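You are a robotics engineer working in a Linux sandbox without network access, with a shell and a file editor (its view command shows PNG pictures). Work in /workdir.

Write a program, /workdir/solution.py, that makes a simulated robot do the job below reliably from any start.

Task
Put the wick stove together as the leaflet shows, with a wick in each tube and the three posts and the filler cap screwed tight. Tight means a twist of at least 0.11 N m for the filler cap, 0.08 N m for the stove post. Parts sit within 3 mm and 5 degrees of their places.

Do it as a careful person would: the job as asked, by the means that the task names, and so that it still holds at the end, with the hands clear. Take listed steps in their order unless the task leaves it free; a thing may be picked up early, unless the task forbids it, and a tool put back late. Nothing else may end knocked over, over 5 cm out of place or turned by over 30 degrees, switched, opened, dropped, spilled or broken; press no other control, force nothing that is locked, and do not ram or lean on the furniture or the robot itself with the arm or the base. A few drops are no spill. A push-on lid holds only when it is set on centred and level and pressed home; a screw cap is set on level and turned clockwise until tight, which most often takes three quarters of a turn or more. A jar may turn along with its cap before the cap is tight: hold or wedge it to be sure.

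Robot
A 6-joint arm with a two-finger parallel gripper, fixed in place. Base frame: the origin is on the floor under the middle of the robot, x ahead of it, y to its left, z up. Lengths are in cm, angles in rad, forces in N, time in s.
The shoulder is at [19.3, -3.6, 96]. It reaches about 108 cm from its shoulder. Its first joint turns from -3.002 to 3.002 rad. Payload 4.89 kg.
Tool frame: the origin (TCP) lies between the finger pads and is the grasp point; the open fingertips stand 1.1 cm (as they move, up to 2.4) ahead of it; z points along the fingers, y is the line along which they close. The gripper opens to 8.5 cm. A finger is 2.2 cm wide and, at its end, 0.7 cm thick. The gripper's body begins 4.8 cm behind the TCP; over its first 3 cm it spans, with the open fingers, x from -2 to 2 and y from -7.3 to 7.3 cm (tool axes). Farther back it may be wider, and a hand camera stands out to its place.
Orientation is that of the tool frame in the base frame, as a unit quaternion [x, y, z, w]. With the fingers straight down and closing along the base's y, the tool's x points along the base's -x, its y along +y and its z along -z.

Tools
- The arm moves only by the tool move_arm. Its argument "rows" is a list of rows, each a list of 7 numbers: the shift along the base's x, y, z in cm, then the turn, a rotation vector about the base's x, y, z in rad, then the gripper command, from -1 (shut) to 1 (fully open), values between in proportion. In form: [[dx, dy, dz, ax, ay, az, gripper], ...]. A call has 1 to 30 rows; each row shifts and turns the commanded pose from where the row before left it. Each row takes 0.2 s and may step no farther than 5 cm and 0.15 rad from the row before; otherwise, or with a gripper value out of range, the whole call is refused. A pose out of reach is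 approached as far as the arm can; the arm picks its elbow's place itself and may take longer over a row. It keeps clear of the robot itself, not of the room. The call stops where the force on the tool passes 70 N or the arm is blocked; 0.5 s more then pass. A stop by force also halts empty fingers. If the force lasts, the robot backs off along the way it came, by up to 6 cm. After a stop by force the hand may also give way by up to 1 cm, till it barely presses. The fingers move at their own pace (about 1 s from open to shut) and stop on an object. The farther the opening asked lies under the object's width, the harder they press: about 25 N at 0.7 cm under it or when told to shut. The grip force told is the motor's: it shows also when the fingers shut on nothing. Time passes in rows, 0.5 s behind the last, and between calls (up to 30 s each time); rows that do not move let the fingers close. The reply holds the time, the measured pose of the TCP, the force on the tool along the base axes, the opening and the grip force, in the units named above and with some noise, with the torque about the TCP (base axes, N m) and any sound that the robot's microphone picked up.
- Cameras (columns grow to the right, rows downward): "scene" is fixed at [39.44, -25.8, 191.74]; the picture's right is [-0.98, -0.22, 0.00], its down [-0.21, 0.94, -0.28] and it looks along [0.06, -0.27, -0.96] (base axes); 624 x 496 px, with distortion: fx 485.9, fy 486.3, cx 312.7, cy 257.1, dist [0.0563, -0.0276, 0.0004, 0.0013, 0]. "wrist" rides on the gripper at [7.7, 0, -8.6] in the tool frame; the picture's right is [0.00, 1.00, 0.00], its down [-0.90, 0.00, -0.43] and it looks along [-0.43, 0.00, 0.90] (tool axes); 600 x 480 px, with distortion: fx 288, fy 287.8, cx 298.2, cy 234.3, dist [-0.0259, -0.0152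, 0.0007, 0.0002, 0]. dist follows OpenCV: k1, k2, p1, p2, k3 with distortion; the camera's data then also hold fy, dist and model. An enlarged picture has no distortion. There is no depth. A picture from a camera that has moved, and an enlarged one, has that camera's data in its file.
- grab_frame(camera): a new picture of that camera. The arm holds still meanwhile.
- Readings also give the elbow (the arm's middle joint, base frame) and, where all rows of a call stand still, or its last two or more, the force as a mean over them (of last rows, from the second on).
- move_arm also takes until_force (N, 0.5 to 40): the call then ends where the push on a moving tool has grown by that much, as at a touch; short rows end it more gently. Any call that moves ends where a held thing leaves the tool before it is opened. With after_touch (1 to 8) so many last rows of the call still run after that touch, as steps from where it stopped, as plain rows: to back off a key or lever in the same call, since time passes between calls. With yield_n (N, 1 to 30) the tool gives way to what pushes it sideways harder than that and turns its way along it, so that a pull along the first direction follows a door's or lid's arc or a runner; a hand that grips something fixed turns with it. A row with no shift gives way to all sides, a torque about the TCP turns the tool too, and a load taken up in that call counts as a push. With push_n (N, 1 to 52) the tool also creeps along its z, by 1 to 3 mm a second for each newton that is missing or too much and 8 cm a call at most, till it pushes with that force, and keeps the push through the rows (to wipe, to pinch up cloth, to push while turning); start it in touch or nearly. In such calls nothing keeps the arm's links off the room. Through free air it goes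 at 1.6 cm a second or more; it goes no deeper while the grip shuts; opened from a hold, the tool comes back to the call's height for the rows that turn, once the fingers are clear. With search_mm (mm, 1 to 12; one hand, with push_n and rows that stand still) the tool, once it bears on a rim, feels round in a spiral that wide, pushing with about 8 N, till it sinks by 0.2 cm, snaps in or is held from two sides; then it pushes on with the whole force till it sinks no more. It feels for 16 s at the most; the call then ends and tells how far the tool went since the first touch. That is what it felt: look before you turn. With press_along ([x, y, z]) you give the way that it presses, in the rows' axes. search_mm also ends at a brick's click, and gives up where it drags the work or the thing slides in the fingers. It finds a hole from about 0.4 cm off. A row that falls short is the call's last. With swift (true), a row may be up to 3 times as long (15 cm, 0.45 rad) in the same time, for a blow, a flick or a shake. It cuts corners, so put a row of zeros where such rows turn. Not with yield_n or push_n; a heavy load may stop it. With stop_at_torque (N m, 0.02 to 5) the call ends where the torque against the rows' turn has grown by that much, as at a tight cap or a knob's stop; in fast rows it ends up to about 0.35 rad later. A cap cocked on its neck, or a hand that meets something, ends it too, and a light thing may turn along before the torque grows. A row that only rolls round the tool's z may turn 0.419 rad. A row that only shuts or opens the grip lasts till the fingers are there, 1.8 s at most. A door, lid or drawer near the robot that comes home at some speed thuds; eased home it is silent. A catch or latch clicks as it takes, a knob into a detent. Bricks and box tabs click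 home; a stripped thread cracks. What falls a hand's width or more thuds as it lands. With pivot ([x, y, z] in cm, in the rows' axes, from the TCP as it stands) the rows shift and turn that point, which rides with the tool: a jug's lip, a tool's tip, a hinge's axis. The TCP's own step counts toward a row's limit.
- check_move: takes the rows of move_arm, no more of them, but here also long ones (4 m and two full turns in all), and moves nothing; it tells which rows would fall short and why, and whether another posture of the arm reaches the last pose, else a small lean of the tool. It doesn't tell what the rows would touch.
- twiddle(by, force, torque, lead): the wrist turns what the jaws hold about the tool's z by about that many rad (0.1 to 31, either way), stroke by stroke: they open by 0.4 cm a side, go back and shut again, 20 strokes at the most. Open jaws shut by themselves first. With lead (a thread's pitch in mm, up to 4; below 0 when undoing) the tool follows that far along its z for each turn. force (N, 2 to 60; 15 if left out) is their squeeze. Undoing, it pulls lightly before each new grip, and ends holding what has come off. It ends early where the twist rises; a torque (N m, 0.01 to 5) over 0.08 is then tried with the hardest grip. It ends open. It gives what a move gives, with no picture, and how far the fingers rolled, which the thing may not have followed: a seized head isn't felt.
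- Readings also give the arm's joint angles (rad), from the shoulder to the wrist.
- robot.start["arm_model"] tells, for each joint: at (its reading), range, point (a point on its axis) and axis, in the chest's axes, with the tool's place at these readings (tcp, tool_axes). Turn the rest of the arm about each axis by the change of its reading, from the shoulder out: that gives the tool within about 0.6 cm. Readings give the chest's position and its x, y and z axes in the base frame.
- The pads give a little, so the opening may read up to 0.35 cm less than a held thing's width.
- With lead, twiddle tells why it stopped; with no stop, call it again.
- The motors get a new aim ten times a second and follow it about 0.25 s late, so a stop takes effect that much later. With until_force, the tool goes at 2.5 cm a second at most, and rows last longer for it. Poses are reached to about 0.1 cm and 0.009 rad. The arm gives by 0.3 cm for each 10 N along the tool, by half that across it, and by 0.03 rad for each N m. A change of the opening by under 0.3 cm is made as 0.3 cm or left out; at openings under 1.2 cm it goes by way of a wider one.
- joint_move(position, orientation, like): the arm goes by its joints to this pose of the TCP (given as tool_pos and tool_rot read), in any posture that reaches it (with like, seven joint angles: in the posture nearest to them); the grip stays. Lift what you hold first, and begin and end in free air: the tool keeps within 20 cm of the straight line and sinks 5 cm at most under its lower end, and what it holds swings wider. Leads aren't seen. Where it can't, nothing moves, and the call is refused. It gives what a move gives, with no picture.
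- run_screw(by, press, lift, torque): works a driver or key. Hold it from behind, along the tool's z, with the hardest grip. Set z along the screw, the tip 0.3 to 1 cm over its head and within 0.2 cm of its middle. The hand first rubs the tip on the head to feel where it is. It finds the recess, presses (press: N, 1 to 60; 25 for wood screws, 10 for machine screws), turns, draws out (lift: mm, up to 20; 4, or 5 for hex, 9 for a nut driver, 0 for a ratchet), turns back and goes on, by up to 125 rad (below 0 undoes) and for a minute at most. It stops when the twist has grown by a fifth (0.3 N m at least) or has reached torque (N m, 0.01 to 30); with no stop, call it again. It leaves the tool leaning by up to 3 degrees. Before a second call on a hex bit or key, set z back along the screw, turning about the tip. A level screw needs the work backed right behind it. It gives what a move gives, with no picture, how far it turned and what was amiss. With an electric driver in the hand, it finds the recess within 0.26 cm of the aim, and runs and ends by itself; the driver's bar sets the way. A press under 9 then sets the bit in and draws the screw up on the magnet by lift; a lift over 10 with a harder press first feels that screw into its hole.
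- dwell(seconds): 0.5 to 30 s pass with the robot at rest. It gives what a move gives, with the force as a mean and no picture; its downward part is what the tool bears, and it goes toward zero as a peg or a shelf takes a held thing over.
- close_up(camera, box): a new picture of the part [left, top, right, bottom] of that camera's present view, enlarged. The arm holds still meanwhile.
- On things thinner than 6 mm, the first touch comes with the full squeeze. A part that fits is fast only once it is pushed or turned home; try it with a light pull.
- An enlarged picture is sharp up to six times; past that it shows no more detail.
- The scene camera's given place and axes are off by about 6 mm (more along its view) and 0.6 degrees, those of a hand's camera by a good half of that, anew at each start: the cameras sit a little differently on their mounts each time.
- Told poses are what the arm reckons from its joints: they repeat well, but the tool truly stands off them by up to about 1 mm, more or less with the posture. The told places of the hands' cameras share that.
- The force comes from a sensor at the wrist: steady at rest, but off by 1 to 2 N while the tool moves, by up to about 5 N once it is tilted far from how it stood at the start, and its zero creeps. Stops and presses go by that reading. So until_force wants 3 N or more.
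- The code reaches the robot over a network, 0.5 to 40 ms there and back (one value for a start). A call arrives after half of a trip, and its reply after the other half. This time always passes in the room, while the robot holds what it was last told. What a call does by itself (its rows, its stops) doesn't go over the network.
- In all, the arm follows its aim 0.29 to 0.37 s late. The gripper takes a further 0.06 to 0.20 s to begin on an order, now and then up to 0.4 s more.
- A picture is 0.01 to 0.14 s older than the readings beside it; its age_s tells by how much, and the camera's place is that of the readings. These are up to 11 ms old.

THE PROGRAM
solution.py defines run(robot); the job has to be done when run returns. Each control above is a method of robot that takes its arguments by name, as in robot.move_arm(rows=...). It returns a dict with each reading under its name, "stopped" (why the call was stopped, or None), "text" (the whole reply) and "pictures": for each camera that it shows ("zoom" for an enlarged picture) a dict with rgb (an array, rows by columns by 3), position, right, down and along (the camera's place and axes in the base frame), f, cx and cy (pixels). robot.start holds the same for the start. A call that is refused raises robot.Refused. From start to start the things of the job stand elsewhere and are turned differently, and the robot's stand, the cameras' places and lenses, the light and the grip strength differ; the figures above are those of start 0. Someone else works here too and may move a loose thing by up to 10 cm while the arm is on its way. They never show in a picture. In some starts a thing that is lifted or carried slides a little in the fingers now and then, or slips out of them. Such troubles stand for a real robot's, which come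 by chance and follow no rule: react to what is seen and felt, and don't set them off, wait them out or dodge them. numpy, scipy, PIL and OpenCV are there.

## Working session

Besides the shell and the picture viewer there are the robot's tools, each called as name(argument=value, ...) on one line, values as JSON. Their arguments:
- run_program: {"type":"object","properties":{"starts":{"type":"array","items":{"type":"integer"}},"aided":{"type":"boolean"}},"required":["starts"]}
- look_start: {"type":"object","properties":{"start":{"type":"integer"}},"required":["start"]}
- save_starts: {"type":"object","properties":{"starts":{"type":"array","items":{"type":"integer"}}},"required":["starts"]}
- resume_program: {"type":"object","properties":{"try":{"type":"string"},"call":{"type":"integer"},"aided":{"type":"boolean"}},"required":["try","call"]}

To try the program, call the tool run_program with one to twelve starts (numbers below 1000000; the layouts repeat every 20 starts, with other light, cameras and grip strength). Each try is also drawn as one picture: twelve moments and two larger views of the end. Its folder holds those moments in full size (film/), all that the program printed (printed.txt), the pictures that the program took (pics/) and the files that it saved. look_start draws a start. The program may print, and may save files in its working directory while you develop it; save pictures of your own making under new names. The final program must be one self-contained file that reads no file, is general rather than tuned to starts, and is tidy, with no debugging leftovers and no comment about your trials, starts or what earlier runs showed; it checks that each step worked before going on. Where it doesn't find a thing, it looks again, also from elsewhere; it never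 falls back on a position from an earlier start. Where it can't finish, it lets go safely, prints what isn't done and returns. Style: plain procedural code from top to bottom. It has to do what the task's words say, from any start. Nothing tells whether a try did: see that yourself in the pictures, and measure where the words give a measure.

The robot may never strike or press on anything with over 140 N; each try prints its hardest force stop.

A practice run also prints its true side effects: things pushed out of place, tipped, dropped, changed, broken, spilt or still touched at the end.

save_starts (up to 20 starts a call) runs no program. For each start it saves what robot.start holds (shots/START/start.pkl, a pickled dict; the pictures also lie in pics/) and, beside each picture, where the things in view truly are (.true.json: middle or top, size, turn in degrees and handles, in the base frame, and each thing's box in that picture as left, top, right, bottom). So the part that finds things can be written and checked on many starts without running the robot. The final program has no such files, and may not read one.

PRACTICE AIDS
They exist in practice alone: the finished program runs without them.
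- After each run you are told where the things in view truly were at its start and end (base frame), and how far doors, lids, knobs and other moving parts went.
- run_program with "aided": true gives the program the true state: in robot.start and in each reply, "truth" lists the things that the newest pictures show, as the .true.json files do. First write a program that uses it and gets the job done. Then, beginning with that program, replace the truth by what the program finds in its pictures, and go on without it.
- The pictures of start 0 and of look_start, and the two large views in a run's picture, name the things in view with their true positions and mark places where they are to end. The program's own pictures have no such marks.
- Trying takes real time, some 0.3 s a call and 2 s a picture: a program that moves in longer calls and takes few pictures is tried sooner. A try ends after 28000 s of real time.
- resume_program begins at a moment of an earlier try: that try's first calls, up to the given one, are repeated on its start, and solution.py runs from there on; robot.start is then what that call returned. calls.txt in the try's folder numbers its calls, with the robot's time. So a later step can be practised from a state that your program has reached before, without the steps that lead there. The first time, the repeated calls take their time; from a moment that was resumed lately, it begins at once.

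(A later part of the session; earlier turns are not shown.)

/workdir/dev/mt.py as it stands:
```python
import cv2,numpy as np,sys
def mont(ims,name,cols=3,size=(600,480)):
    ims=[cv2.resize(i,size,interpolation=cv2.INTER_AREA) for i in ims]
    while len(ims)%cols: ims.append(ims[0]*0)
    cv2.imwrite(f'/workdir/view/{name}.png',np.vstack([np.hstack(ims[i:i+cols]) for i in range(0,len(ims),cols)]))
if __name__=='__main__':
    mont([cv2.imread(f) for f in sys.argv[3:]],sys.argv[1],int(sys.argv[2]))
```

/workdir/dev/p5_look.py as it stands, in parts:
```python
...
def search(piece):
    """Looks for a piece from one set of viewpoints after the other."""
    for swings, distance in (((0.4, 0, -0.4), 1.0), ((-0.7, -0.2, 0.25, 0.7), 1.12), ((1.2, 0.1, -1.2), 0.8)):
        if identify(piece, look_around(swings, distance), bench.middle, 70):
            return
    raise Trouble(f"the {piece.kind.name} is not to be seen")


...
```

run_program(starts=[6,7,8,9,11,12,13,14,16,17,18,19])

```text
start 6: the program ran to its end; ended at 971 s after 566 calls; force stops 0; side effects: none; picture: runs/032_start6/film.png
truly, at the start (base frame, cm): stove tank middle [48.5, -57.9, 77.6], turned -128.0 degrees; burner plate middle [64.8, -46.1, 74.4], turned -136.0 degrees; stiff wick middle [59.8, -27.4, 76.3], turned -140.0 degrees; stiff wick middle [57.1, -29.7, 76.3], turned -140.0 degrees; stiff wick middle [54.3, -32.1, 76.3], turned -140.0 degrees; stiff wick middle [51.6, -34.4, 76.3], turned -140.0 degrees; stiff wick middle [62.3, -30.3, 76.3], turned -140.0 degrees; stiff wick middle [59.5, -32.6, 76.3], turned -140.0 degrees; stiff wick middle [56.8, -35.0, 76.3], turned -140.0 degrees; stiff wick middle [54.0, -37.3, 76.3], turned -140.0 degrees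; narrow chimney middle [64.4, -21.5, 76.5], turned -143.0 degrees; middle chimney middle [33.8, -71.3, 77.4], turned 18.0 degrees; green jacket middle [21.3, -86.6, 78.3], turned -109.0 degrees; flame spreader middle [56.7, -75.2, 74.5], turned -151.0 degrees; pan ring middle [81.6, -35.0, 74.2], turned -115.0 degrees; filler cap middle [16.9, -64.0, 73.8], turned 66.0 degrees
truly, at the end (base frame, cm): stove tank middle [48.3, -57.9, 77.6], turned -128.0 degrees; burner plate middle [48.4, -58.0, 82.4], turned 142.0 degrees; stiff wick middle [51.5, -56.1, 81.8], turned -128.0 degrees; stiff wick middle [45.1, -59.8, 81.8], turned 142.0 degrees; stiff wick middle [47.3, -61.5, 81.8], turned 157.0 degrees; narrow chimney middle [48.3, -58.0, 84.9], turned -140.0 degrees; middle chimney middle [48.4, -58.0, 85.8], turned 26.0 degrees; green jacket middle [48.3, -58.0, 86.7], turned -148.0 degrees; flame spreader middle [48.4, -58.0, 89.1], turned -54.0 degrees; pan ring middle [48.3, -57.9, 94.1], turned 112.0 degrees; filler cap middle [42.1, -53.0, 80.1], turned -2.0 degrees; stove post middle [49.5, -49.8, 86.7], turned -154.0 degrees; stove post middle [54.8, -63.0, 86.7], turned 118.0 degrees; stove post middle [40.7, -60.9, 86.7], turned 42.0 degrees

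start 7: the program ran to its end; ended at 711 s after 511 calls; force stops 0; side effects: stove post1 is still touched; picture: runs/032_start7/film.png
truly, at the start (base frame, cm): stove tank middle [59.9, -54.4, 77.6], turned -137.0 degrees; burner plate middle [80.8, -46.0, 74.4], turned -125.0 degrees; stiff wick middle [71.0, -22.9, 76.3], turned -137.0 degrees; stiff wick middle [68.3, -25.3, 76.3], turned -137.0 degrees; stiff wick middle [65.7, -27.8, 76.3], turned -137.0 degrees; stiff wick middle [63.1, -30.2, 76.3], turned -137.0 degrees; stiff wick middle [73.6, -25.7, 76.3], turned -137.0 degrees; stiff wick middle [70.9, -28.1, 76.3], turned -137.0 degrees; stiff wick middle [68.3, -30.6, 76.3], turned -137.0 degrees; stiff wick middle [65.6, -33.0, 76.3], turned -137.0 degrees; narrow chimney middle [79.7, -13.4, 76.5], turned 50.0 degrees; middle chimney middle [49.8, -72.5, 77.4], turned -107.0 degrees; green jacket middle [36.0, -82.8, 78.3], turned -50.0 degrees; flame spreader middle [22.3, -76.3, 74.5], turned 117.0 degrees; pan ring middle [94.6, -28.0, 74.2], turned -28.0 degrees; filler cap middle [70.5, -71.8, 73.8], turned -58.0 degrees
truly, at the end (base frame, cm): stove tank middle [59.9, -54.3, 77.6], turned -138.0 degrees; burner plate middle [60.0, -54.3, 82.4], turned -47.0 degrees; stiff wick middle [58.6, -50.9, 81.8], turned -94.0 degrees; stiff wick middle [56.4, -55.5, 81.8], turned -167.0 degrees; stiff wick middle [61.4, -51.0, 81.8], turned 177.0 degrees; stiff wick middle [58.3, -57.7, 81.8], turned -108.0 degrees; stiff wick middle [56.6, -52.8, 81.8], turned 177.0 degrees; narrow chimney middle [60.0, -54.3, 84.9], turned -71.0 degrees; middle chimney middle [60.0, -54.4, 85.8], turned -124.0 degrees; green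 jacket middle [60.0, -54.4, 86.7], turned -23.0 degrees; flame spreader middle [60.1, -54.3, 89.1], turned -110.0 degrees; pan ring middle [94.6, -28.0, 74.2], turned -28.0 degrees; filler cap middle [54.5, -48.4, 80.1], turned -84.0 degrees; stove post middle [37.5, -56.2, 80.9], turned -106.0 degrees; stove post middle [61.7, -56.0, 107.7], turned -86.0 degrees; stove post middle [51.9, -56.1, 86.7], turned -11.0 degrees
[497] the tank is out of reach
[501] the tank is out of reach
[504] the tank is out of reach
[507] the tank is out of reach
Stopped: the tank is out of reach. Not done: post, post, pan ring.

start 8: the program ran to its end; ended at 918 s after 560 calls; force stops 0; side effects: none; picture: runs/032_start8/film.png
truly, at the start (base frame, cm): stove tank middle [52.2, -52.0, 77.6], turned -138.0 degrees; burner plate middle [73.3, -44.9, 74.4], turned -131.0 degrees; stiff wick middle [63.3, -21.5, 76.3], turned -137.0 degrees; stiff wick middle [60.6, -23.9, 76.3], turned -137.0 degrees; stiff wick middle [58.0, -26.4, 76.3], turned -137.0 degrees; stiff wick middle [65.8, -24.3, 76.3], turned -137.0 degrees; stiff wick middle [63.2, -26.7, 76.3], turned -137.0 degrees; stiff wick middle [60.6, -29.1, 76.3], turned -137.0 degrees; narrow chimney middle [74.5, -14.5, 76.5], turned -135.0 degrees; middle chimney middle [42.7, -74.1, 77.4], turned 142.0 degrees; green jacket middle [36.9, -91.6, 78.3], turned -148.0 degrees; flame spreader middle [18.0, -74.1, 74.5], turned 118.0 degrees; pan ring middle [87.1, -29.2, 74.2], turned -123.0 degrees; filler cap middle [21.7, -61.3, 73.8], turned -140.0 degrees; stove post middle [32.3, -60.2, 80.9], turned -138.0 degrees; stove post middle [28.6, -63.6, 80.9], turned -138.0 degrees
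truly, at the end (base frame, cm): stove tank middle [52.1, -52.0, 77.6], turned -138.0 degrees; burner plate middle [52.2, -52.1, 82.4], turned -92.0 degrees; stiff wick middle [50.9, -48.5, 81.8], turned -94.0 degrees; stiff wick middle [53.4, -55.4, 81.8], turned -153.0 degrees; stiff wick middle [48.7, -53.3, 81.8], turned 132.0 degrees; narrow chimney middle [52.2, -52.1, 84.9], turned -122.0 degrees; middle chimney middle [52.1, -52.1, 85.8], turned 115.0 degrees; green jacket middle [52.2, -52.1, 86.7], turned -76.0 degrees; flame spreader middle [52.1, -52.1, 89.1], turned 86.0 degrees; pan ring middle [52.1, -52.0, 94.1], turned -137.0 degrees; filler cap middle [46.7, -46.1, 80.1], turned -96.0 degrees; stove post middle [54.6, -44.2, 86.7], turned 127.0 degrees; stove post middle [57.7, -58.0, 86.7], turned -43.0 degrees; stove post middle [44.1, -53.7, 86.7], turned -10.0 degrees

start 9: the program ran to its end; ended at 595 s after 439 calls; force stops 0; side effects: stove outer on the floor; picture: runs/032_start9/film.png
truly, at the start (base frame, cm): stove tank middle [58.8, -58.6, 77.6], turned -132.0 degrees; burner plate middle [80.2, -46.9, 74.4], turned -128.0 degrees; narrow chimney middle [78.4, -24.4, 76.5], turned 145.0 degrees; middle chimney middle [44.3, -73.9, 77.4], turned -150.0 degrees; green jacket middle [39.4, -93.4, 78.3], turned -103.0 degrees; flame spreader middle [26.5, -83.9, 74.5], turned -132.0 degrees; pan ring middle [94.2, -33.4, 74.2], turned -41.0 degrees; filler cap middle [33.8, -61.8, 73.8], turned 39.0 degrees; stove post middle [39.3, -64.9, 80.9], turned -135.0 degrees; stove post middle [35.8, -68.4, 80.9], turned -135.0 degrees; stove post middle [32.2, -72.0, 80.9], turned -135.0 degrees
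truly, at the end (base frame, cm): stove tank middle [58.8, -58.5, 77.6], turned -132.0 degrees; burner plate middle [59.0, -58.6, 82.4], turned -132.0 degrees; stiff wick middle [60.4, -61.8, 81.8], turned -117.0 degrees; stiff wick middle [60.1, -55.0, 81.8], turned 169.0 degrees; narrow chimney middle [59.0, -58.7, 84.9], turned 162.0 degrees; middle chimney middle [59.0, -58.6, 85.8], turned -132.0 degrees; green jacket middle [-7.5, -54.2, 5.4], turned -149.0 degrees; flame spreader middle [58.9, -58.6, 89.1], turned -24.0 degrees; pan ring middle [94.2, -33.4, 74.2], turned -41.0 degrees; filler cap middle [52.9, -53.1, 80.1], turned 12.0 degrees; stove post middle [39.3, -64.9, 80.9], turned -135.0 degrees; stove post middle [35.8, -68.4, 80.9], turned -135.0 degrees; stove post middle [32.2, -72.0, 80.9], turned -135.0 degrees; post block middle [35.8, -68.4, 74.4], turned -135.0 degrees
[334] the narrow chimney has slipped out of the fingers
[434] the green jacket has slipped out of the fingers
ABORT the green jacket has been dropped

start 11: the program ran to its end; ended at 969 s after 569 calls; force stops 0; side effects: none; picture: runs/032_start11/film.png
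truly, at the start (base frame, cm): stove tank middle [55.0, -55.2, 77.6], turned -139.0 degrees; burner plate middle [71.4, -42.2, 74.4], turned -130.0 degrees; stiff wick middle [63.9, -26.7, 76.3], turned -134.0 degrees; stiff wick middle [61.4, -29.3, 76.3], turned -134.0 degrees; stiff wick middle [58.8, -31.9, 76.3], turned -134.0 degrees; stiff wick middle [56.3, -34.5, 76.3], turned -134.0 degrees; stiff wick middle [66.6, -29.4, 76.3], turned -134.0 degrees; stiff wick middle [64.1, -32.0, 76.3], turned -134.0 degrees; stiff wick middle [61.6, -34.5, 76.3], turned -134.0 degrees; stiff wick middle [59.0, -37.1, 76.3], turned -134.0 degrees; narrow chimney middle [69.8, -18.5, 76.5], turned 56.0 degrees; middle chimney middle [43.0, -69.5, 77.4], turned 112.0 degrees; green jacket middle [43.3, -91.7, 78.3], turned -38.0 degrees; flame spreader middle [24.8, -82.0, 74.5], turned 33.0 degrees; pan ring middle [86.6, -28.7, 74.2], turned -118.0 degrees; filler cap middle [50.4, -37.2, 73.8], turned 73.0 degrees
truly, at the end (base frame, cm): stove tank middle [55.0, -55.2, 77.6], turned -139.0 degrees; burner plate middle [55.1, -55.4, 82.4], turned -4.0 degrees; stiff wick middle [58.4, -56.9, 81.8], turned -79.0 degrees; stiff wick middle [51.7, -53.6, 81.8], turned -49.0 degrees; narrow chimney middle [55.1, -55.3, 84.9], turned 127.0 degrees; middle chimney middle [55.2, -55.3, 85.8], turned 153.0 degrees; green jacket middle [55.1, -55.3, 86.7], turned 113.0 degrees; flame spreader middle [55.2, -55.3, 89.1], turned 0.0 degrees; pan ring middle [55.0, -55.2, 94.1], turned -138.0 degrees; filler cap middle [49.8, -49.2, 80.1], turned 33.0 degrees; stove post middle [57.7, -47.5, 86.7], turned 79.0 degrees; stove post middle [60.4, -61.4, 86.7], turned 52.0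 degrees; stove post middle [47.0, -56.8, 86.7], turned -28.0 degrees
[407] the green jacket has left the fingers

start 12: the program ran to its end; ended at 991 s after 573 calls; force stops 0; side effects: none; picture: runs/032_start12/film.png
truly, at the start (base frame, cm): stove tank middle [62.1, -49.8, 77.6], turned -134.0 degrees; burner plate middle [85.2, -40.5, 74.4], turned -126.0 degrees; stiff wick middle [71.5, -24.3, 76.3], turned -118.0 degrees; stiff wick middle [69.8, -27.5, 76.3], turned -118.0 degrees; stiff wick middle [68.1, -30.7, 76.3], turned -118.0 degrees; stiff wick middle [66.4, -33.9, 76.3], turned -118.0 degrees; stiff wick middle [74.8, -26.1, 76.3], turned -118.0 degrees; stiff wick middle [73.1, -29.3, 76.3], turned -118.0 degrees; stiff wick middle [71.4, -32.5, 76.3], turned -118.0 degrees; stiff wick middle [69.7, -35.7, 76.3], turned -118.0 degrees; narrow chimney middle [79.2, -10.2, 76.5], turned 14.0 degrees; middle chimney middle [55.3, -68.7, 77.4], turned -111.0 degrees; green jacket middle [62.2, -84.7, 78.3], turned -63.0 degrees; flame spreader middle [25.8, -76.4, 74.5], turned 84.0 degrees; pan ring middle [96.6, -22.9, 74.2], turned -119.0 degrees; filler cap middle [21.6, -68.4, 73.8], turned -105.0 degrees
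truly, at the end (base frame, cm): stove tank middle [62.0, -49.7, 77.6], turned -133.0 degrees; burner plate middle [62.1, -49.8, 82.4], turned -43.0 degrees; stiff wick middle [60.5, -46.4, 81.8], turned 136.0 degrees; stiff wick middle [63.6, -53.1, 81.8], turned 17.0 degrees; narrow chimney middle [62.1, -49.8, 84.9], turned 31.0 degrees; middle chimney middle [62.1, -49.8, 85.8], turned -34.0 degrees; green jacket middle [62.1, -49.8, 86.7], turned 14.0 degrees; flame spreader middle [62.0, -49.8, 89.1], turned 71.0 degrees; pan ring middle [62.1, -49.7, 94.1], turned -132.0 degrees; filler cap middle [56.2, -44.3, 80.1], turned -96.0 degrees; stove post middle [63.9, -41.7, 86.7], turned 111.0 degrees; stove post middle [68.0, -55.3, 86.7], turned 67.0 degrees; stove post middle [54.2, -52.1, 86.7], turned -39.0 degrees

start 13: the program ran to its end; ended at 929 s after 544 calls; force stops 0; side effects: none; picture: runs/032_start13/film.png
truly, at the start (base frame, cm): stove tank middle [51.1, -44.4, 77.6], turned -129.0 degrees; burner plate middle [71.3, -35.4, 74.4], turned -142.0 degrees; stiff wick middle [61.8, -12.8, 76.3], turned -141.0 degrees; stiff wick middle [59.0, -15.1, 76.3], turned -141.0 degrees; stiff wick middle [56.2, -17.4, 76.3], turned -141.0 degrees; stiff wick middle [53.4, -19.7, 76.3], turned -141.0 degrees; stiff wick middle [64.2, -15.7, 76.3], turned -141.0 degrees; stiff wick middle [61.4, -18.0, 76.3], turned -141.0 degrees; stiff wick middle [58.6, -20.3, 76.3], turned -141.0 degrees; stiff wick middle [55.8, -22.6, 76.3], turned -141.0 degrees; narrow chimney middle [72.3, -5.0, 76.5], turned 53.0 degrees; middle chimney middle [35.9, -58.7, 77.4], turned -128.0 degrees; green jacket middle [41.5, -74.6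, 78.3], turned 174.0 degrees; flame spreader middle [12.4, -72.5, 74.5], turned 64.0 degrees; pan ring middle [83.3, -18.2, 74.2], turned -134.0 degrees; filler cap middle [30.4, -40.0, 73.8], turned -162.0 degrees
truly, at the end (base frame, cm): stove tank middle [51.1, -44.4, 77.6], turned -129.0 degrees; burner plate middle [51.1, -44.5, 82.4], turned -174.0 degrees; stiff wick middle [49.4, -41.2, 81.8], turned 171.0 degrees; stiff wick middle [52.8, -47.6, 81.8], turned 37.0 degrees; narrow chimney middle [51.2, -44.5, 84.9], turned -31.0 degrees; middle chimney middle [51.1, -44.4, 85.8], turned -62.0 degrees; green jacket middle [51.1, -44.5, 86.7], turned -75.0 degrees; flame spreader middle [51.1, -44.5, 89.1], turned -143.0 degrees; pan ring middle [51.0, -44.5, 94.1], turned -129.0 degrees; filler cap middle [44.9, -39.3, 80.1], turned -134.0 degrees; stove post middle [52.4, -36.3, 86.7], turned 147.0 degrees; stove post middle [57.4, -49.6, 86.7], turned 142.0 degrees; stove post middle [43.4, -47.3, 86.7], turned 43.0 degrees

start 14: the program ran to its end; ended at 240 s after 207 calls; force stops 0; side effects: none; picture: runs/032_start14/film.png
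truly, at the start (base frame, cm): stove tank middle [40.6, -49.6, 77.6], turned -138.0 degrees; burner plate middle [61.6, -40.2, 74.4], turned 60.0 degrees; stiff wick middle [49.3, -21.8, 76.3], turned -133.0 degrees; stiff wick middle [46.8, -24.4, 76.3], turned -133.0 degrees; stiff wick middle [44.4, -27.1, 76.3], turned -133.0 degrees; stiff wick middle [41.9, -29.7, 76.3], turned -133.0 degrees; stiff wick middle [52.1, -24.4, 76.3], turned -133.0 degrees; stiff wick middle [49.6, -27.0, 76.3], turned -133.0 degrees; stiff wick middle [47.2, -29.7, 76.3], turned -133.0 degrees; stiff wick middle [44.7, -32.3, 76.3], turned -133.0 degrees; narrow chimney middle [62.2, -12.2, 76.5], turned -29.0 degrees; middle chimney middle [29.0, -68.1, 77.4], turned -107.0 degrees; green jacket middle [40.4, -78.5, 78.3], turned 29.0 degrees; flame spreader middle [5.0, -73.3, 74.5], turned -33.0 degrees; pan ring middle [74.6, -22.5, 74.2], turned -40.0 degrees; filler cap middle [11.9, -56.7, 73.8], turned 47.0 degrees
truly, at the end (base frame, cm): stove tank middle [40.6, -49.6, 77.6], turned -138.0 degrees; burner plate middle [61.6, -40.2, 74.4], turned 60.0 degrees; stiff wick middle [49.3, -21.8, 76.3], turned -133.0 degrees; stiff wick middle [46.8, -24.4, 76.3], turned -133.0 degrees; stiff wick middle [44.4, -27.1, 76.3], turned -133.0 degrees; stiff wick middle [41.9, -29.7, 76.3], turned -133.0 degrees; stiff wick middle [52.1, -24.4, 76.3], turned -133.0 degrees; stiff wick middle [49.6, -27.0, 76.3], turned -133.0 degrees; stiff wick middle [47.2, -29.7, 76.3], turned -133.0 degrees; stiff wick middle [44.7, -32.3, 76.3], turned -133.0 degrees; narrow chimney middle [62.2, -12.2, 76.5], turned -29.0 degrees; middle chimney middle [29.0, -68.1, 77.4], turned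 -107.0 degrees; green jacket middle [40.4, -78.5, 78.3], turned 29.0 degrees; flame spreader middle [5.0, -73.3, 74.5], turned -33.0 degrees; pan ring middle [74.6, -22.5, 74.2], turned -40.0 degrees; filler cap middle [11.9, -56.7, 73.8], turned 47.0 degrees
[80] the fingers cannot get round the filler cap
[122] the fingers cannot get round the filler cap
[164] the fingers cannot get round the filler cap
[206] the fingers cannot get round the filler cap
Stopped: the fingers cannot get round the filler cap. Not done: filler cap, burner plate, wick, wick, wick, wick, wick, wick, wick, wick, narrow chimney, flame spreader, middle chimney, green jacket, post, post, post, pan ring.

start 16: the program ran to its end; ended at 960 s after 562 calls; force stops 0; side effects: none; picture: runs/032_start16/film.png
truly, at the start (base frame, cm): stove tank middle [53.0, -54.3, 77.6], turned -136.0 degrees; burner plate middle [71.3, -43.8, 74.4], turned -148.0 degrees; stiff wick middle [64.7, -28.2, 76.3], turned -136.0 degrees; stiff wick middle [62.2, -30.7, 76.3], turned -136.0 degrees; stiff wick middle [59.6, -33.2, 76.3], turned -136.0 degrees; stiff wick middle [57.0, -35.7, 76.3], turned -136.0 degrees; stiff wick middle [67.4, -30.9, 76.3], turned -136.0 degrees; stiff wick middle [64.8, -33.4, 76.3], turned -136.0 degrees; stiff wick middle [62.2, -35.9, 76.3], turned -136.0 degrees; stiff wick middle [59.6, -38.4, 76.3], turned -136.0 degrees; narrow chimney middle [70.0, -15.6, 76.5], turned 20.0 degrees; middle chimney middle [40.8, -66.2, 77.4], turned -131.0 degrees; green jacket middle [38.5, -83.8, 78.3], turned -119.0 degrees; flame spreader middle [19.2, -84.8, 74.5], turned 77.0 degrees; pan ring middle [83.5, -26.6, 74.2], turned -124.0 degrees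; filler cap middle [21.3, -59.1, 73.8], turned 71.0 degrees
truly, at the end (base frame, cm): stove tank middle [53.1, -54.2, 77.6], turned -136.0 degrees; burner plate middle [53.2, -54.3, 82.4], turned -46.0 degrees; stiff wick middle [51.8, -50.8, 81.8], turned -60.0 degrees; stiff wick middle [54.4, -57.6, 81.8], turned -121.0 degrees; stiff wick middle [49.7, -52.7, 81.8], turned -46.0 degrees; narrow chimney middle [53.1, -54.2, 84.9], turned -27.0 degrees; middle chimney middle [53.1, -54.2, 85.8], turned -117.0 degrees; green jacket middle [53.1, -54.3, 86.7], turned -60.0 degrees; flame spreader middle [53.1, -54.2, 89.1], turned -119.0 degrees; pan ring middle [53.1, -54.2, 94.1], turned -136.0 degrees; filler cap middle [47.6, -48.4, 80.1], turned -5.0 degrees; stove post middle [55.4, -46.3, 86.7], turned -145.0 degrees; stove post middle [58.8, -60.1, 86.7], turned 127.0 degrees; stove post middle [45.1, -56.1, 86.7], turned 0.0 degrees

start 17: the program ran to its end; ended at 988 s after 592 calls; force stops 0; side effects: none; picture: runs/032_start17/film.png
truly, at the start (base frame, cm): stove tank middle [46.1, -57.1, 77.6], turned -132.0 degrees; burner plate middle [68.1, -44.5, 74.4], turned -125.0 degrees; stiff wick middle [60.9, -31.3, 76.3], turned -138.0 degrees; stiff wick middle [58.3, -33.7, 76.3], turned -138.0 degrees; stiff wick middle [55.6, -36.1, 76.3], turned -138.0 degrees; stiff wick middle [52.9, -38.6, 76.3], turned -138.0 degrees; stiff wick middle [63.5, -34.1, 76.3], turned -138.0 degrees; stiff wick middle [60.8, -36.5, 76.3], turned -138.0 degrees; stiff wick middle [58.1, -39.0, 76.3], turned -138.0 degrees; stiff wick middle [55.5, -41.4, 76.3], turned -138.0 degrees; narrow chimney middle [63.2, -20.3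, 76.5], turned 160.0 degrees; middle chimney middle [52.6, -79.8, 77.4], turned -89.0 degrees; green jacket middle [30.5, -94.9, 78.3], turned 131.0 degrees; flame spreader middle [16.4, -81.4, 74.5], turned -107.0 degrees; pan ring middle [84.6, -30.8, 74.2], turned -140.0 degrees; filler cap middle [54.4, -28.5, 73.8], turned 81.0 degrees
truly, at the end (base frame, cm): stove tank middle [46.1, -57.0, 77.6], turned -132.0 degrees; burner plate middle [46.1, -57.1, 82.4], turned -42.0 degrees; stiff wick middle [44.5, -53.7, 81.8], turned -102.0 degrees; stiff wick middle [47.7, -60.3, 81.8], turned -177.0 degrees; stiff wick middle [42.7, -55.7, 81.8], turned -57.0 degrees; narrow chimney middle [46.2, -57.1, 84.9], turned 104.0 degrees; middle chimney middle [46.1, -57.1, 85.8], turned -177.0 degrees; green jacket middle [46.1, -57.1, 86.7], turned -137.0 degrees; flame spreader middle [46.1, -57.1, 89.1], turned -119.0 degrees; pan ring middle [46.1, -56.9, 94.1], turned -132.0 degrees; filler cap middle [40.2, -51.6, 80.1], turned -58.0 degrees; stove post middle [47.8, -49.0, 86.7], turned -170.0 degrees; stove post middle [52.2, -62.5, 86.7], turned 94.0 degrees; stove post middle [38.3, -59.5, 86.7], turned -38.0 degrees

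start 18: the program ran to its end; ended at 702 s after 474 calls; force stops 0; side effects: stove post1 is still touched; picture: runs/032_start18/film.png
truly, at the start (base frame, cm): stove tank middle [57.9, -58.6, 77.6], turned -132.0 degrees; burner plate middle [82.8, -52.3, 74.4], turned -137.0 degrees; stiff wick middle [67.9, -30.7, 76.3], turned -126.0 degrees; stiff wick middle [65.8, -33.6, 76.3], turned -126.0 degrees; stiff wick middle [63.7, -36.5, 76.3], turned -126.0 degrees; stiff wick middle [61.6, -39.5, 76.3], turned -126.0 degrees; stiff wick middle [71.0, -32.9, 76.3], turned -126.0 degrees; stiff wick middle [68.9, -35.8, 76.3], turned -126.0 degrees; stiff wick middle [66.8, -38.8, 76.3], turned -126.0 degrees; stiff wick middle [64.7, -41.7, 76.3], turned -126.0 degrees; narrow chimney middle [73.8, -24.8, 76.5], turned 67.0 degrees; middle chimney middle [46.4, -81.2, 77.4], turned -33.0 degrees; green jacket middle [33.4, -95.4, 78.3], turned -169.0 degrees; flame spreader middle [15.7, -84.5, 74.5], turned -157.0 degrees; pan ring middle [92.3, -30.8, 74.2], turned -135.0 degrees; filler cap middle [33.3, -63.0, 73.8], turned 96.0 degrees
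truly, at the end (base frame, cm): stove tank middle [57.9, -58.5, 77.6], turned -132.0 degrees; burner plate middle [58.0, -58.5, 82.4], turned -43.0 degrees; stiff wick middle [56.3, -55.1, 81.8], turned -133.0 degrees; stiff wick middle [61.2, -56.9, 81.8], turned 17.0 degrees; stiff wick middle [54.5, -60.1, 81.8], turned -147.0 degrees; stiff wick middle [59.2, -55.0, 81.8], turned -162.0 degrees; stiff wick middle [56.6, -62.0, 81.8], turned -12.0 degrees; stiff wick middle [54.4, -57.3, 81.8], turned 122.0 degrees; narrow chimney middle [58.1, -58.5, 84.9], turned -52.0 degrees; middle chimney middle [58.0, -58.5, 85.8], turned -77.0 degrees; green jacket middle [58.0, -58.5, 86.7], turned -169.0 degrees; flame spreader middle [58.0, -58.6, 89.1], turned -35.0 degrees; pan ring middle [92.3, -30.8, 74.2], turned -135.0 degrees; filler cap middle [52.0, -53.1, 80.1], turned 122.0 degrees; stove post middle [36.6, -73.2, 80.9], turned -131.0 degrees; stove post middle [58.4, -58.8, 107.7], turned -78.0 degrees
[460] the tank is out of reach
[464] the tank is out of reach
[467] the tank is out of reach
[470] the tank is out of reach
Stopped: the tank is out of reach. Not done: post, post, pan ring.

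start 19: the program ran to its end; ended at 972 s after 573 calls; force stops 0; side effects: none; picture: runs/032_start19/film.png
truly, at the start (base frame, cm): stove tank middle [55.7, -46.5, 77.6], turned -117.0 degrees; burner plate middle [71.7, -30.0, 74.4], turned -130.0 degrees; stiff wick middle [65.2, -13.9, 76.3], turned -140.0 degrees; stiff wick middle [62.4, -16.2, 76.3], turned -140.0 degrees; stiff wick middle [59.6, -18.5, 76.3], turned -140.0 degrees; stiff wick middle [56.8, -20.8, 76.3], turned -140.0 degrees; stiff wick middle [67.6, -16.8, 76.3], turned -140.0 degrees; stiff wick middle [64.8, -19.1, 76.3], turned -140.0 degrees; stiff wick middle [62.0, -21.4, 76.3], turned -140.0 degrees; stiff wick middle [59.3, -23.7, 76.3], turned -140.0 degrees; narrow chimney middle [75.7, -8.2, 76.5], turned -21.0 degrees; middle chimney middle [39.5, -62.5, 77.4], turned -39.0 degrees; green jacket middle [43.0, -80.7, 78.3], turned -136.0 degrees; flame spreader middle [19.4, -65.1, 74.5], turned 119.0 degrees; pan ring middle [88.7, -20.9, 74.2], turned -115.0 degrees; filler cap middle [28.9, -47.2, 73.8], turned -135.0 degrees
truly, at the end (base frame, cm): stove tank middle [55.7, -46.5, 77.6], turned -117.0 degrees; burner plate middle [55.7, -46.6, 82.4], turned -73.0 degrees; stiff wick middle [58.5, -44.0, 81.8], turned -132.0 degrees; stiff wick middle [59.3, -46.7, 81.8], turned 92.0 degrees; stiff wick middle [52.0, -46.2, 81.8], turned 93.0 degrees; narrow chimney middle [55.6, -46.6, 84.9], turned -169.0 degrees; middle chimney middle [55.7, -46.5, 85.8], turned 8.0 degrees; green jacket middle [55.6, -46.5, 86.7], turned -73.0 degrees; flame spreader middle [55.6, -46.6, 89.1], turned 107.0 degrees; pan ring middle [55.7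, -46.4, 94.1], turned -117.0 degrees; filler cap middle [48.5, -42.8, 80.1], turned -170.0 degrees; stove post middle [55.2, -38.3, 86.7], turned 153.0 degrees; stove post middle [63.0, -50.2, 86.7], turned 162.0 degrees; stove post middle [48.8, -50.9, 86.7], turned -2.0 degrees
```

```bash
cd /workdir; awk -F'[][]' '$2>=322 && $2<=340' runs/032_start9/log.txt | cut -c1-330; echo; awk -F'[][]' '$2>=418' runs/032_start9/log.txt | cut -c1-330; sed -n '328,336p;424,439p' runs/032_start9/calls.txt
```

```text
[322]   fit#153 track_tank tank q=0.69 n=710 [ 58.887 -58.498  72.865] d [-0.012 -0.02   0.001] [ 0.     0.    -0.001] tilt 0.000
[323]   fit#154 sits_right wick q=0.88 n=48 [ 57.319 -55.146  78.997] d [0.    0.    0.132] [0. 0. 0.] tilt 0.000
[323]   fit#155 sits_right wick q=0.87 n=47 [ 57.318 -55.154  78.997] d [-0.001 -0.007  0.   ] [ 0.  0. -0.] tilt 0.000
[323]   fit#156 sits_right wick q=0.88 n=48 [ 57.319 -55.146  78.997] d [0.    0.    0.158] [0. 0. 0.] tilt 0.000
[323]   fit#157 sits_right wick q=0.87 n=47 [ 57.318 -55.154  78.997] d [-0.001 -0.007  0.   ] [0. 0. 0.] tilt 0.000
[323] SITS_RIGHT wick True [0. 0. 0.]
[323] STATE s7 call 323 t 452 real 490
[323] STEP 7 narrow chimney
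[323] PLAN_GRASP narrow chimney [ 78.457 -24.429  79.207] lean 0.00 roll 0.18
[327]   fit#158 fit_standing narrow chimney q=0.97 n=295 [ 78.443 -24.343  72.845] d [-0.014 -0.064  0.   ] [0. 0. 0.] tilt 0.000
[329]   move_arm {'until_force': 6} 9 z 79.30 F [0.5, 0.0, -0.4] T [0.02, 0.08, 0.02] w 7.69 
[334]   move_arm {'until_force': 8} 9 z 83.30 F [0.4, 0.2, -0.3] T [-0.03, 0.05, 0.01] w 3.36 stopped in row 9: the held thing left the tool; the commanded pose is now the measured one
[334] TROUBLE the narrow chimney has slipped out of the fingers
[337]   fit#159 fit_standing narrow chimney q=0.85 n=294 [ 78.248 -25.447  72.845] d [ 0.023 -0.132  0.   ] [0. 0. 0.] tilt 0.000
[337]   fit#160 fit_standing narrow chimney q=0.20 n=253 [ 89.8   -25.921  72.845] d [ 0.004 -0.32   0.   ] [0. 0. 0.] tilt 0.000
[337]   fit#161 fit_standing narrow chimney q=0.26 n=243 [ 87.749 -36.399  72.845] d [ 0.309 -0.012  0.   ] [0. 0. 0.] tilt 0.000
[337]   fit#162 fit_standing narrow chimney q=0.21 n=242 [ 73.217 -32.504  72.845] d [-0.008 -0.188  0.   ] [0. 0. 0.] tilt 0.000
[337] IDENTIFY narrow chimney [ 78.248 -25.447  72.845]
[337] PLAN_GRASP narrow chimney [ 78.248 -25.447  79.207] lean 0.00 roll 0.18
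[340]   fit#163 fit_standing narrow chimney q=0.97 n=295 [ 78.293 -25.379  72.845] d [0.045 0.068 0.   ] [0. 0. 0.] tilt 0.000

[421]   fit#190 track_tank tank q=0.72 n=275 [ 58.906 -58.504  72.846] d [ 0.004 -0.016  0.001] [ 0.  0. -0.] tilt 0.000
[422]   fit#191 sits_right middle chimney q=0.92 n=272 [ 59.015 -58.546  81.254] d [ 0.11  -0.043  0.008] [ 0.  0. -0.] tilt 0.000
[422]   fit#192 sits_right middle chimney q=0.92 n=272 [ 59.017 -58.548  81.255] d [ 0.001  0.017 -0.065] [ 0.003  0.001 -0.   ] tilt 0.000
[422] SITS_RIGHT middle chimney True [-0.11  -0.042  0.008]
[422] STATE s3 call 422 t 574 real 612
[422] STEP 3 green jacket
[422] PLAN_GRASP green jacket [ 33.741 -93.191  84.493] lean 0.40 roll -0.07
[426]   fit#193 fit_standing green jacket q=0.86 n=339 [ 39.537 -93.422  72.845] d [0.004 0.056 0.   ] [0. 0. 0.] tilt 0.000
[428]   move_arm {'until_force': 6} 9 z 84.61 F [0.8, -0.7, -2.0] T [-0.04, 0.04, -0.02] w 2.0 
[431]   move_arm {'until_force': 8} 9 z 88.56 F [1.0, -0.4, -4.1] T [-0.09, 0.15, -0.05] w 0.28 
[432]   fit#194 check_hold green jacket q=0.88 n=232 [ 39.578 -93.302  76.832] d [ 0.051  0.009 -0.016] [-0.003 -0.001 -0.007] tilt 0.001
[434]   move_arm {} 14 z 105.70 F [0.5, 0.1, -1.7] T [-0.06, -0.03, 0.01] w 0.0 heard: thud stopped in row 8: the held thing left the tool; the commanded pose is now the measured one
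[434] TROUBLE the green jacket has slipped out of the fingers
[435]   fit#195 check_hold green jacket q=0.15 n=222 [ 50.304 -73.312  93.912] d [-0.061  0.003  0.016] [ 0.001 -0.004  0.003] tilt 0.005
[435]   fit#196 check_hold green jacket q=0.13 n=232 [ 50.247 -73.483  93.249] d [-0.025 -0.072  0.091] [ 0.007 -0.002  0.001] tilt 0.012
[435]   fit#197 check_hold green jacket q=0.22 n=238 [ 46.715 -71.301  92.908] d [ 0.112 -0.086 -0.049] [ 0.003  0.008 -0.008] tilt 0.413
[436]   move_arm {} 5 z 102.96 F [0.9, 0.1, -0.3] T [0.0, 0.13, 0.02] w 8.48 heard: thud, thud
[437] IDENTIFY green jacket False
[439] END t 595 real 632
328 459.3 s move_arm
329 461.8 s move_arm
330 462.7 s move_arm
331 463.6 s move_arm
332 464.6 s move_arm
333 466.6 s move_arm
334 468.9 s move_arm
335 470.6 s move_arm
336 471.8 s move_arm
424 578.6 s move_arm
425 580.0 s move_arm
426 580.0 s close_up
427 581.0 s move_arm
428 583.5 s move_arm
429 584.4 s move_arm
430 585.7 s move_arm
431 588.3 s move_arm
432 588.3 s close_up
433 590.1 s move_arm
434 592.1 s move_arm
435 592.2 s close_up
436 594.7 s move_arm
437 594.7 s grab_frame
438 594.8 s grab_frame
439 594.9 s grab_frame
```

```bash
cd /workdir; awk -F'[][]' '$2>=396 && $2<=420' runs/032_start11/log.txt | cut -c1-300; echo; awk -F'[][]' '$2>=36 && $2<=60' runs/032_start14/log.txt | cut -c1-260
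```

```text
[396]   fit#187 track_tank tank q=0.79 n=257 [ 55.079 -55.248  72.897] d [-0.01  -0.003  0.008] [ 0.  0. -0.] tilt 0.000
[397]   fit#188 sits_right middle chimney q=0.44 n=287 [ 55.089 -55.317  81.315] d [ 0.01  -0.069  0.018] [-0.012 -0.005 -0.   ] tilt 0.013
[397]   fit#189 sits_right middle chimney q=0.93 n=273 [ 55.194 -55.425  81.332] d [ 0.016 -0.139 -0.019] [-0.01   0.001 -0.   ] tilt 0.009
[397] SITS_RIGHT middle chimney True [-0.209  0.03   0.035]
[397] STATE s3 call 397 t 530 real 591
[397] STEP 3 green jacket
[397] PLAN_GRASP green jacket [ 37.861 -93.099  84.525] lean 0.40 roll 0.19
[401]   fit#190 fit_standing green jacket q=0.88 n=338 [ 43.348 -91.664  72.877] d [0.02  0.011 0.   ] [0. 0. 0.] tilt 0.000
[403]   move_arm {'until_force': 6} 9 z 84.71 F [-0.1, -0.1, 0.3] T [0.03, -0.01, 0.02] w 2.0 
[406]   move_arm {'until_force': 8} 9 z 88.52 F [-0.1, -0.3, -1.8] T [0.03, 0.06, 0.01] w 0.23 
[407]   fit#191 check_hold green jacket q=0.27 n=230 [ 43.182 -91.707  76.72 ] d [-0.002 -0.137  0.086] [ 0.011 -0.006 -0.008] tilt 0.010
[407]   fit#192 check_hold green jacket q=0.30 n=242 [ 43.169 -91.703  76.063] d [-0.06  -0.048  0.044] [ 0.001 -0.009 -0.009] tilt 0.009
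[407]   fit#193 check_hold green jacket q=0.39 n=255 [ 43.386 -92.148  75.951] d [ 0.036 -0.013 -0.029] [-0.001  0.005 -0.005] tilt 0.074
[407] TROUBLE the green jacket has left the fingers
[408]   fit#194 check_hold green jacket q=0.19 n=231 [ 43.324 -91.669  76.764] d [-0.042  0.007  0.044] [-0.001 -0.006 -0.002] tilt 0.007
[408]   fit#195 check_hold green jacket q=0.29 n=237 [ 43.181 -91.798  76.045] d [-0.084 -0.073 -0.006] [ 0.006 -0.008 -0.001] tilt 0.007
[408]   fit#196 check_hold green jacket q=0.34 n=256 [ 43.389 -92.153  75.937] d [ 0.03  -0.013 -0.023] [0.002 0.005 0.003] tilt 0.074
[411]   fit#197 fit_standing green jacket q=0.84 n=340 [ 38.645 -93.637  72.877] d [-0.151 -0.016  0.   ] [0. 0. 0.] tilt 0.000
[411] IDENTIFY green jacket [ 38.645 -93.637  72.877]
[411] PLAN_GRASP green jacket [ 33.249 -92.035  84.504] lean 0.30 roll -0.34
[414]   fit#198 fit_standing green jacket q=0.91 n=337 [ 38.693 -93.657  72.877] d [ 0.048 -0.021  0.   ] [0. 0. 0.] tilt 0.000
[416]   move_arm {'until_force': 6} 9 z 84.55 F [-0.2, 0.0, -0.2] T [-0.03, -0.03, 0.01] w 2.03 

[38]   fit#17 fit_standing tank q=1.00 n=573 [ 40.541 -49.223  73.   ] d [-0.09  -0.008  0.   ] [ 0.     0.    -0.011] tilt 0.000
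[38]   fit#18 calibrate tank q=1.00 n=573 [ 40.548 -49.232  72.891] d [ 0.007 -0.009 -0.109] [ 0.001 -0.001  0.   ] tilt 0.001
[38]   fit#19 fit_standing filler cap q=0.96 n=158 [ 11.672 -56.741  72.879] d [ 0.125 -0.056  0.   ] [0. 0. 0.] tilt 0.000
[38] IDENTIFY filler cap [ 11.672 -56.741  72.879]
[38]   fit#20 fit_standing flame spreader q=0.92 n=398 [  4.771 -73.307  72.879] d [ 0.01  -0.122  0.   ] [0. 0. 0.] tilt 0.000
[38] IDENTIFY flame spreader [  4.771 -73.307  72.879]
[38]   fit#21 fit_standing green jacket q=0.92 n=690 [ 40.115 -78.642  72.879] d [0.068 0.043 0.   ] [0. 0. 0.] tilt 0.000
[38]   fit#22 fit_standing green jacket q=0.53 n=310 [ 96.311 -65.242  72.879] d [-0.308 -0.057  0.   ] [0. 0. 0.] tilt 0.000
[38]   fit#23 fit_standing green jacket q=0.26 n=788 [ 36.282 -73.326  72.879] d [ 0.163 -0.141  0.   ] [0. 0. 0.] tilt 0.000
[38] IDENTIFY green jacket [ 40.115 -78.642  72.879]
[38]   fit#24 fit_standing pan ring q=0.88 n=1017 [ 74.512 -22.698  72.879] d [-0.035 -0.013  0.   ] [0.    0.    0.019] tilt 0.000
[38]   fit#25 fit_standing pan ring q=0.42 n=933 [  2.834 -98.914  72.879] d [ 0.001 -0.3    0.   ] [0.    0.    0.026] tilt 0.000
[38] IDENTIFY pan ring [ 74.512 -22.698  72.879]
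[38]   fit#26 fit_standing burner plate q=0.63 n=2430 [ 61.427 -40.308  72.879] d [ 0.166 -0.123  0.   ] [0.    0.    0.025] tilt 0.000
[38]   fit#27 fit_standing burner plate q=0.35 n=2640 [ 28.774 -68.073  72.879] d [ 0.084 -0.031  0.   ] [ 0.     0.    -0.009] tilt 0.000
[38]   fit#28 fit_standing burner plate q=0.28 n=1764 [ 63.355 -10.818  72.879] d [-0.049  0.082  0.   ] [ 0.     0.    -0.006] tilt 0.000
[38]   fit#29 fit_standing burner plate q=0.29 n=2897 [ 59.977 -71.325  72.879] d [ 0.073 -0.211  0.   ] [0.   0.   0.04] tilt 0.000
[38] IDENTIFY burner plate [ 61.427 -40.308  72.879]
[38]   fit#30 fit_standing middle chimney q=0.81 n=760 [ 28.832 -68.137  72.879] d [0.071 0.048 0.   ] [0. 0. 0.] tilt 0.000
[38]   fit#31 fit_standing middle chimney q=0.39 n=632 [ 59.414 -38.206  72.879] d [-0.133  0.336  0.   ] [0. 0. 0.] tilt 0.000
[38]   fit#32 fit_standing middle chimney q=0.33 n=992 [ 54.636 -64.747  72.879] d [-0.125  0.152  0.   ] [0. 0. 0.] tilt 0.000
[38]   fit#33 fit_standing middle chimney q=0.30 n=294 [ 86.85  -78.147  72.879] d [0.017 0.038 0.   ] [0. 0. 0.] tilt 0.000
[38] IDENTIFY middle chimney [ 28.832 -68.137  72.879]
[38]   fit#34 fit_standing narrow chimney q=0.90 n=568 [ 62.129 -12.332  72.879] d [0.082 0.138 0.   ] [0. 0. 0.] tilt 0.000
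[38]   fit#35 fit_standing narrow chimney q=0.37 n=815 [ 57.722 -67.321  72.879] d [0.175 0.15  0.   ] [0. 0. 0.] tilt 0.000
[38]   fit#36 fit_standing narrow chimney q=0.59 n=311 [ 88.466 -82.028  72.879] d [ 0.205 -0.129  0.   ] [0. 0. 0.] tilt 0.000
[38]   fit#37 fit_standing narrow chimney q=0.28 n=270 [  36.923 -108.198   72.879] d [ 0.09  -0.371  0.   ] [0. 0. 0.] tilt 0.000
[38] IDENTIFY narrow chimney [ 62.129 -12.332  72.879]
[38]   fit#38 fit_standing wick block q=0.80 n=1298 [ 46.86  -27.108  72.879] d [0.028 0.077 0.   ] [ 0.     0.    -0.025] tilt 0.000
[38]   fit#39 fit_standing wick block q=0.31 n=1534 [ 18.743 -59.075  72.879] d [0.053 0.039 0.   ] [0.    0.    0.008] tilt 0.000
[38] IDENTIFY wick block [ 46.86  -27.108  72.879]
[38]   fit#40 fit_standing post block q=0.74 n=1062 [ 18.305 -58.221  72.879] d [0.115 0.107 0.   ] [ 0.     0.    -0.009] tilt 0.000
[38]   fit#41 fit_standing post block q=0.42 n=827 [  3.005 -98.59   72.879] d [0.101 0.024 0.   ] [ 0.     0.    -0.015] tilt 0.000
[38]   fit#42 fit_standing post block q=0.22 n=364 [ 92.519 -84.623  72.879] d [0.115 0.062 0.   ] [ 0.     0.    -0.001] tilt 0.000
[38] IDENTIFY post block [ 18.305 -58.221  72.879]
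[38] STATE s1 call 38 t 45 real 75
[38] STEP 1 filler cap
[38] PLAN_GRASP filler cap [ 11.672 -56.741  75.688] lean 0.00 roll 1.02
[42]   fit#43 fit_standing filler cap q=0.94 n=78 [ 11.808 -56.798  72.879] d [-0.013 -0.057  0.   ] [0. 0. 0.] tilt 0.000
[44]   move_arm {'until_force': 6} 9 z 78.65 F [0.4, -0.8, 1.1] T [0.06, 0.01, 0.0] w 4.65 stopped in row 6: the force on the tool changed by as much as was asked; the commanded pose now lies on the row's line, as far along as the tool got
[45] PLAN_GRASP filler cap [ 11.808 -56.798  75.688] lean 0.00 roll 1.02
[49]   fit#44 fit_standing filler cap q=0.96 n=78 [ 11.807 -56.82   72.879] d [-0.001 -0.023  0.   ] [0. 0. 0.] tilt 0.000
[51]   move_arm {'until_force': 6} 9 z 78.67 F [-0.1, 0.1, 1.3] T [-0.04, -0.01, -0.01] w 4.65 stopped in row 5: the force on the tool changed by as much as was asked; the commanded pose now lies on the row's line, as far along as the tool got
[52] PLAN_GRASP filler cap [ 11.807 -56.82   75.688] lean 0.00 roll 1.02
[56]   fit#45 fit_standing filler cap q=0.96 n=78 [ 11.803 -56.792  72.879] d [-0.004  0.028  0.   ] [0. 0. 0.] tilt 0.000
[58]   move_arm {'until_force': 6} 9 z 78.66 F [-0.2, -0.3, 0.8] T [0.03, -0.02, -0.01] w 4.65 stopped in row 5: the force on the tool changed by as much as was asked; the commanded pose now lies on the row's line, as far along as the tool got
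[59] PLAN_GRASP filler cap [ 11.803 -56.792  75.688] lean 0.00 roll 1.02
```

```bash
cd /workdir; python3 dev/mt.py a 3 runs/032_start11/fits/190.jpg runs/032_start11/fits/191.jpg runs/032_start11/fits/193.jpg runs/032_start9/fits/194.jpg runs/032_start9/fits/195.jpg $(ls runs/032_start9/pics/*scene*.png | tail -1)
```

```text
(no output)
```

View /workdir/view/a.png

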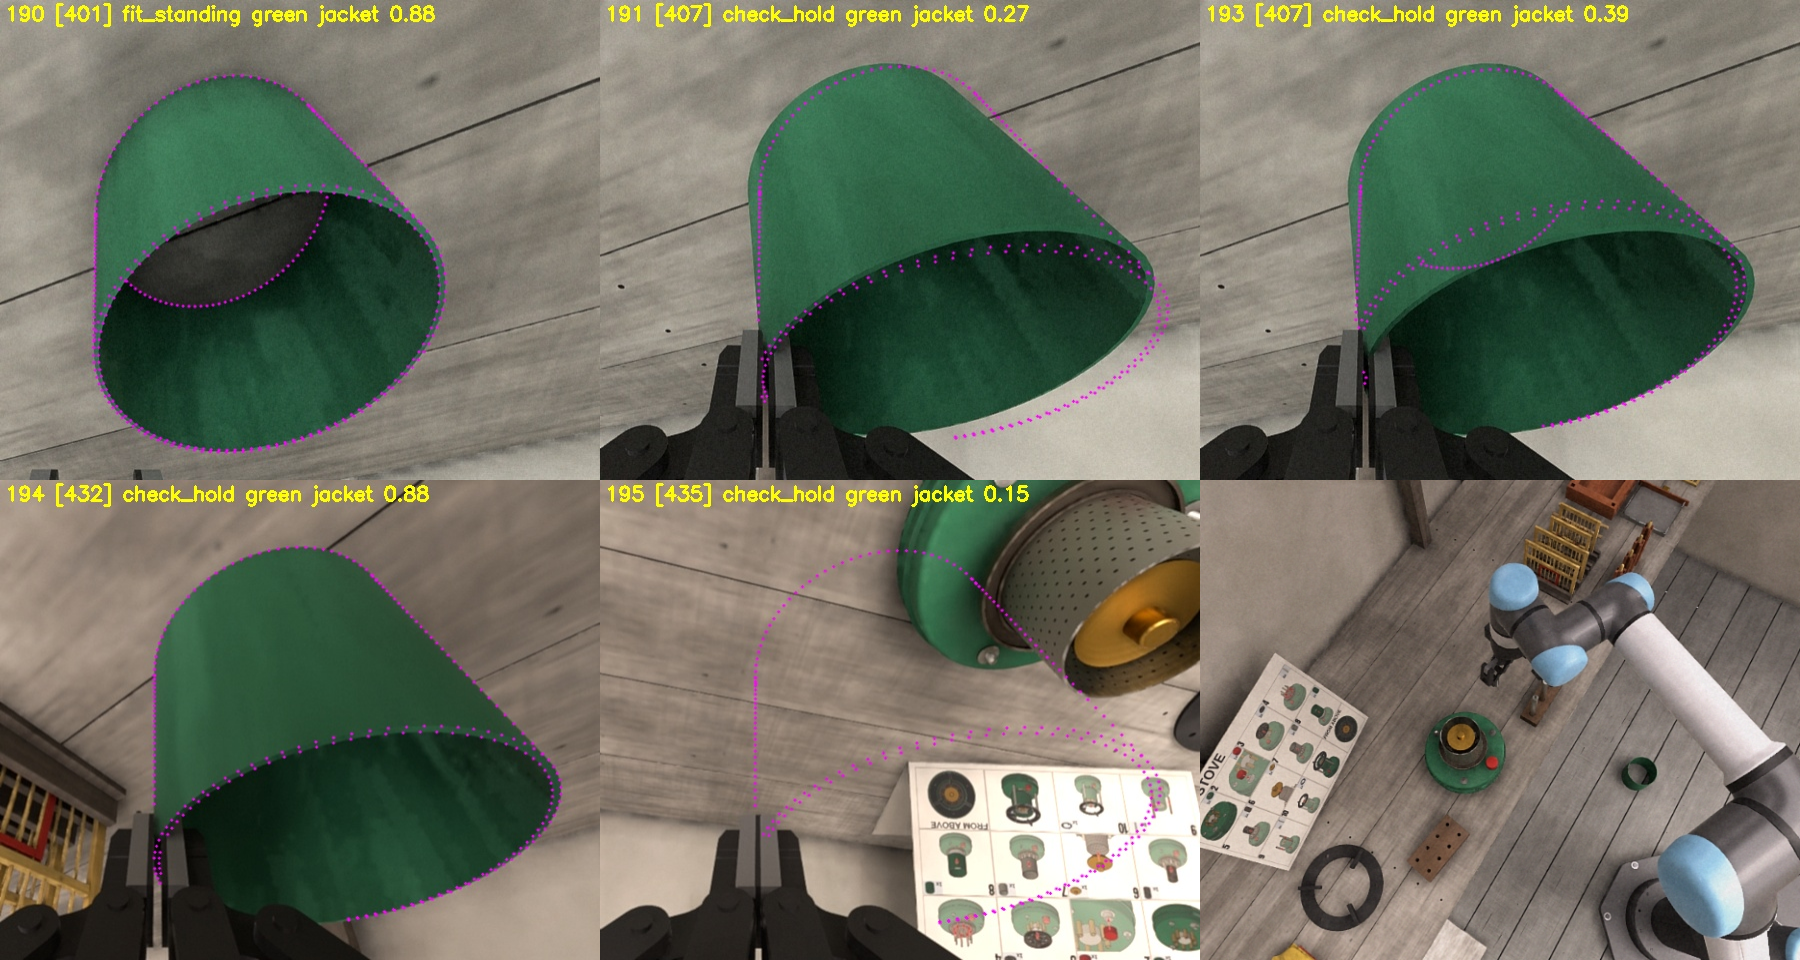

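```bash
cd /workdir; cat > dev/slides.py <<'E'
import sys,glob,re
import numpy as np
for pat in sys.argv[1:]:
  for d in sorted(glob.glob(f'/workdir/runs/{pat}*')):
    G={};out=[];k=0
    for l in open(d+'/log.txt'):
        m=re.search(r'\[(\d+)\]\s+fit#(\d+) check_hold (.*) q=(\S+) n=\d+ \[(.*?)\] d \[(.*?)\]',l)
        if 'PLAN_GRASP' in l: k=int(l[1:l.index(']')])
        if m: G.setdefault((int(m.group(1)),m.group(3),k),[]).append((float(m.group(4)),np.array(m.group(5).split(),float),np.array(m.group(6).split(),float)))
        if 'slipped out' in l or 'has left' in l: out.append(l.strip()[:45])
    seen={}
    for (n,name,k),v in G.items():
        seen[k]=seen.get(k,0)+1
        b=max(v,key=lambda x:x[0]); dz=b[1][2]-(v[0][1][2]+v[0][2][2])
        if abs(dz)>.25 and b[0]>.36: out.append(f'[{n}] {name} look{seen[k]} {dz:.2f} q{b[0]}')
    print(d.split('/')[-1],'; '.join(out))
E
python3 dev/slides.py 025 026 032
```

```text
025_start0 
025_start1 [493] narrow chimney look2 -0.61 q0.91; [677] post look1 -0.80 q0.81
025_start3 [481] narrow chimney look2 -0.67 q0.9
026_start10 
026_start15 
026_start4 [556] TROUBLE the pan ring has left the finge; [550] pan ring look1 -1.79 q0.37
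026_start5 
032_start11 [407] TROUBLE the green jacket has left the f; [407] green jacket look1 -0.86 q0.39
032_start12 
032_start13 
032_start14 
032_start16 
032_start17 
032_start18 
032_start19 
032_start6 [550] pan ring look2 -0.45 q0.76
032_start7 [343] narrow chimney look1 -1.42 q0.94; [377] flame spreader look2 -0.50 q0.88
032_start8 [544] pan ring look2 -0.49 q0.86
032_start9 [334] TROUBLE the narrow chimney has slipped ; [434] TROUBLE the green jacket has slipped ou
```

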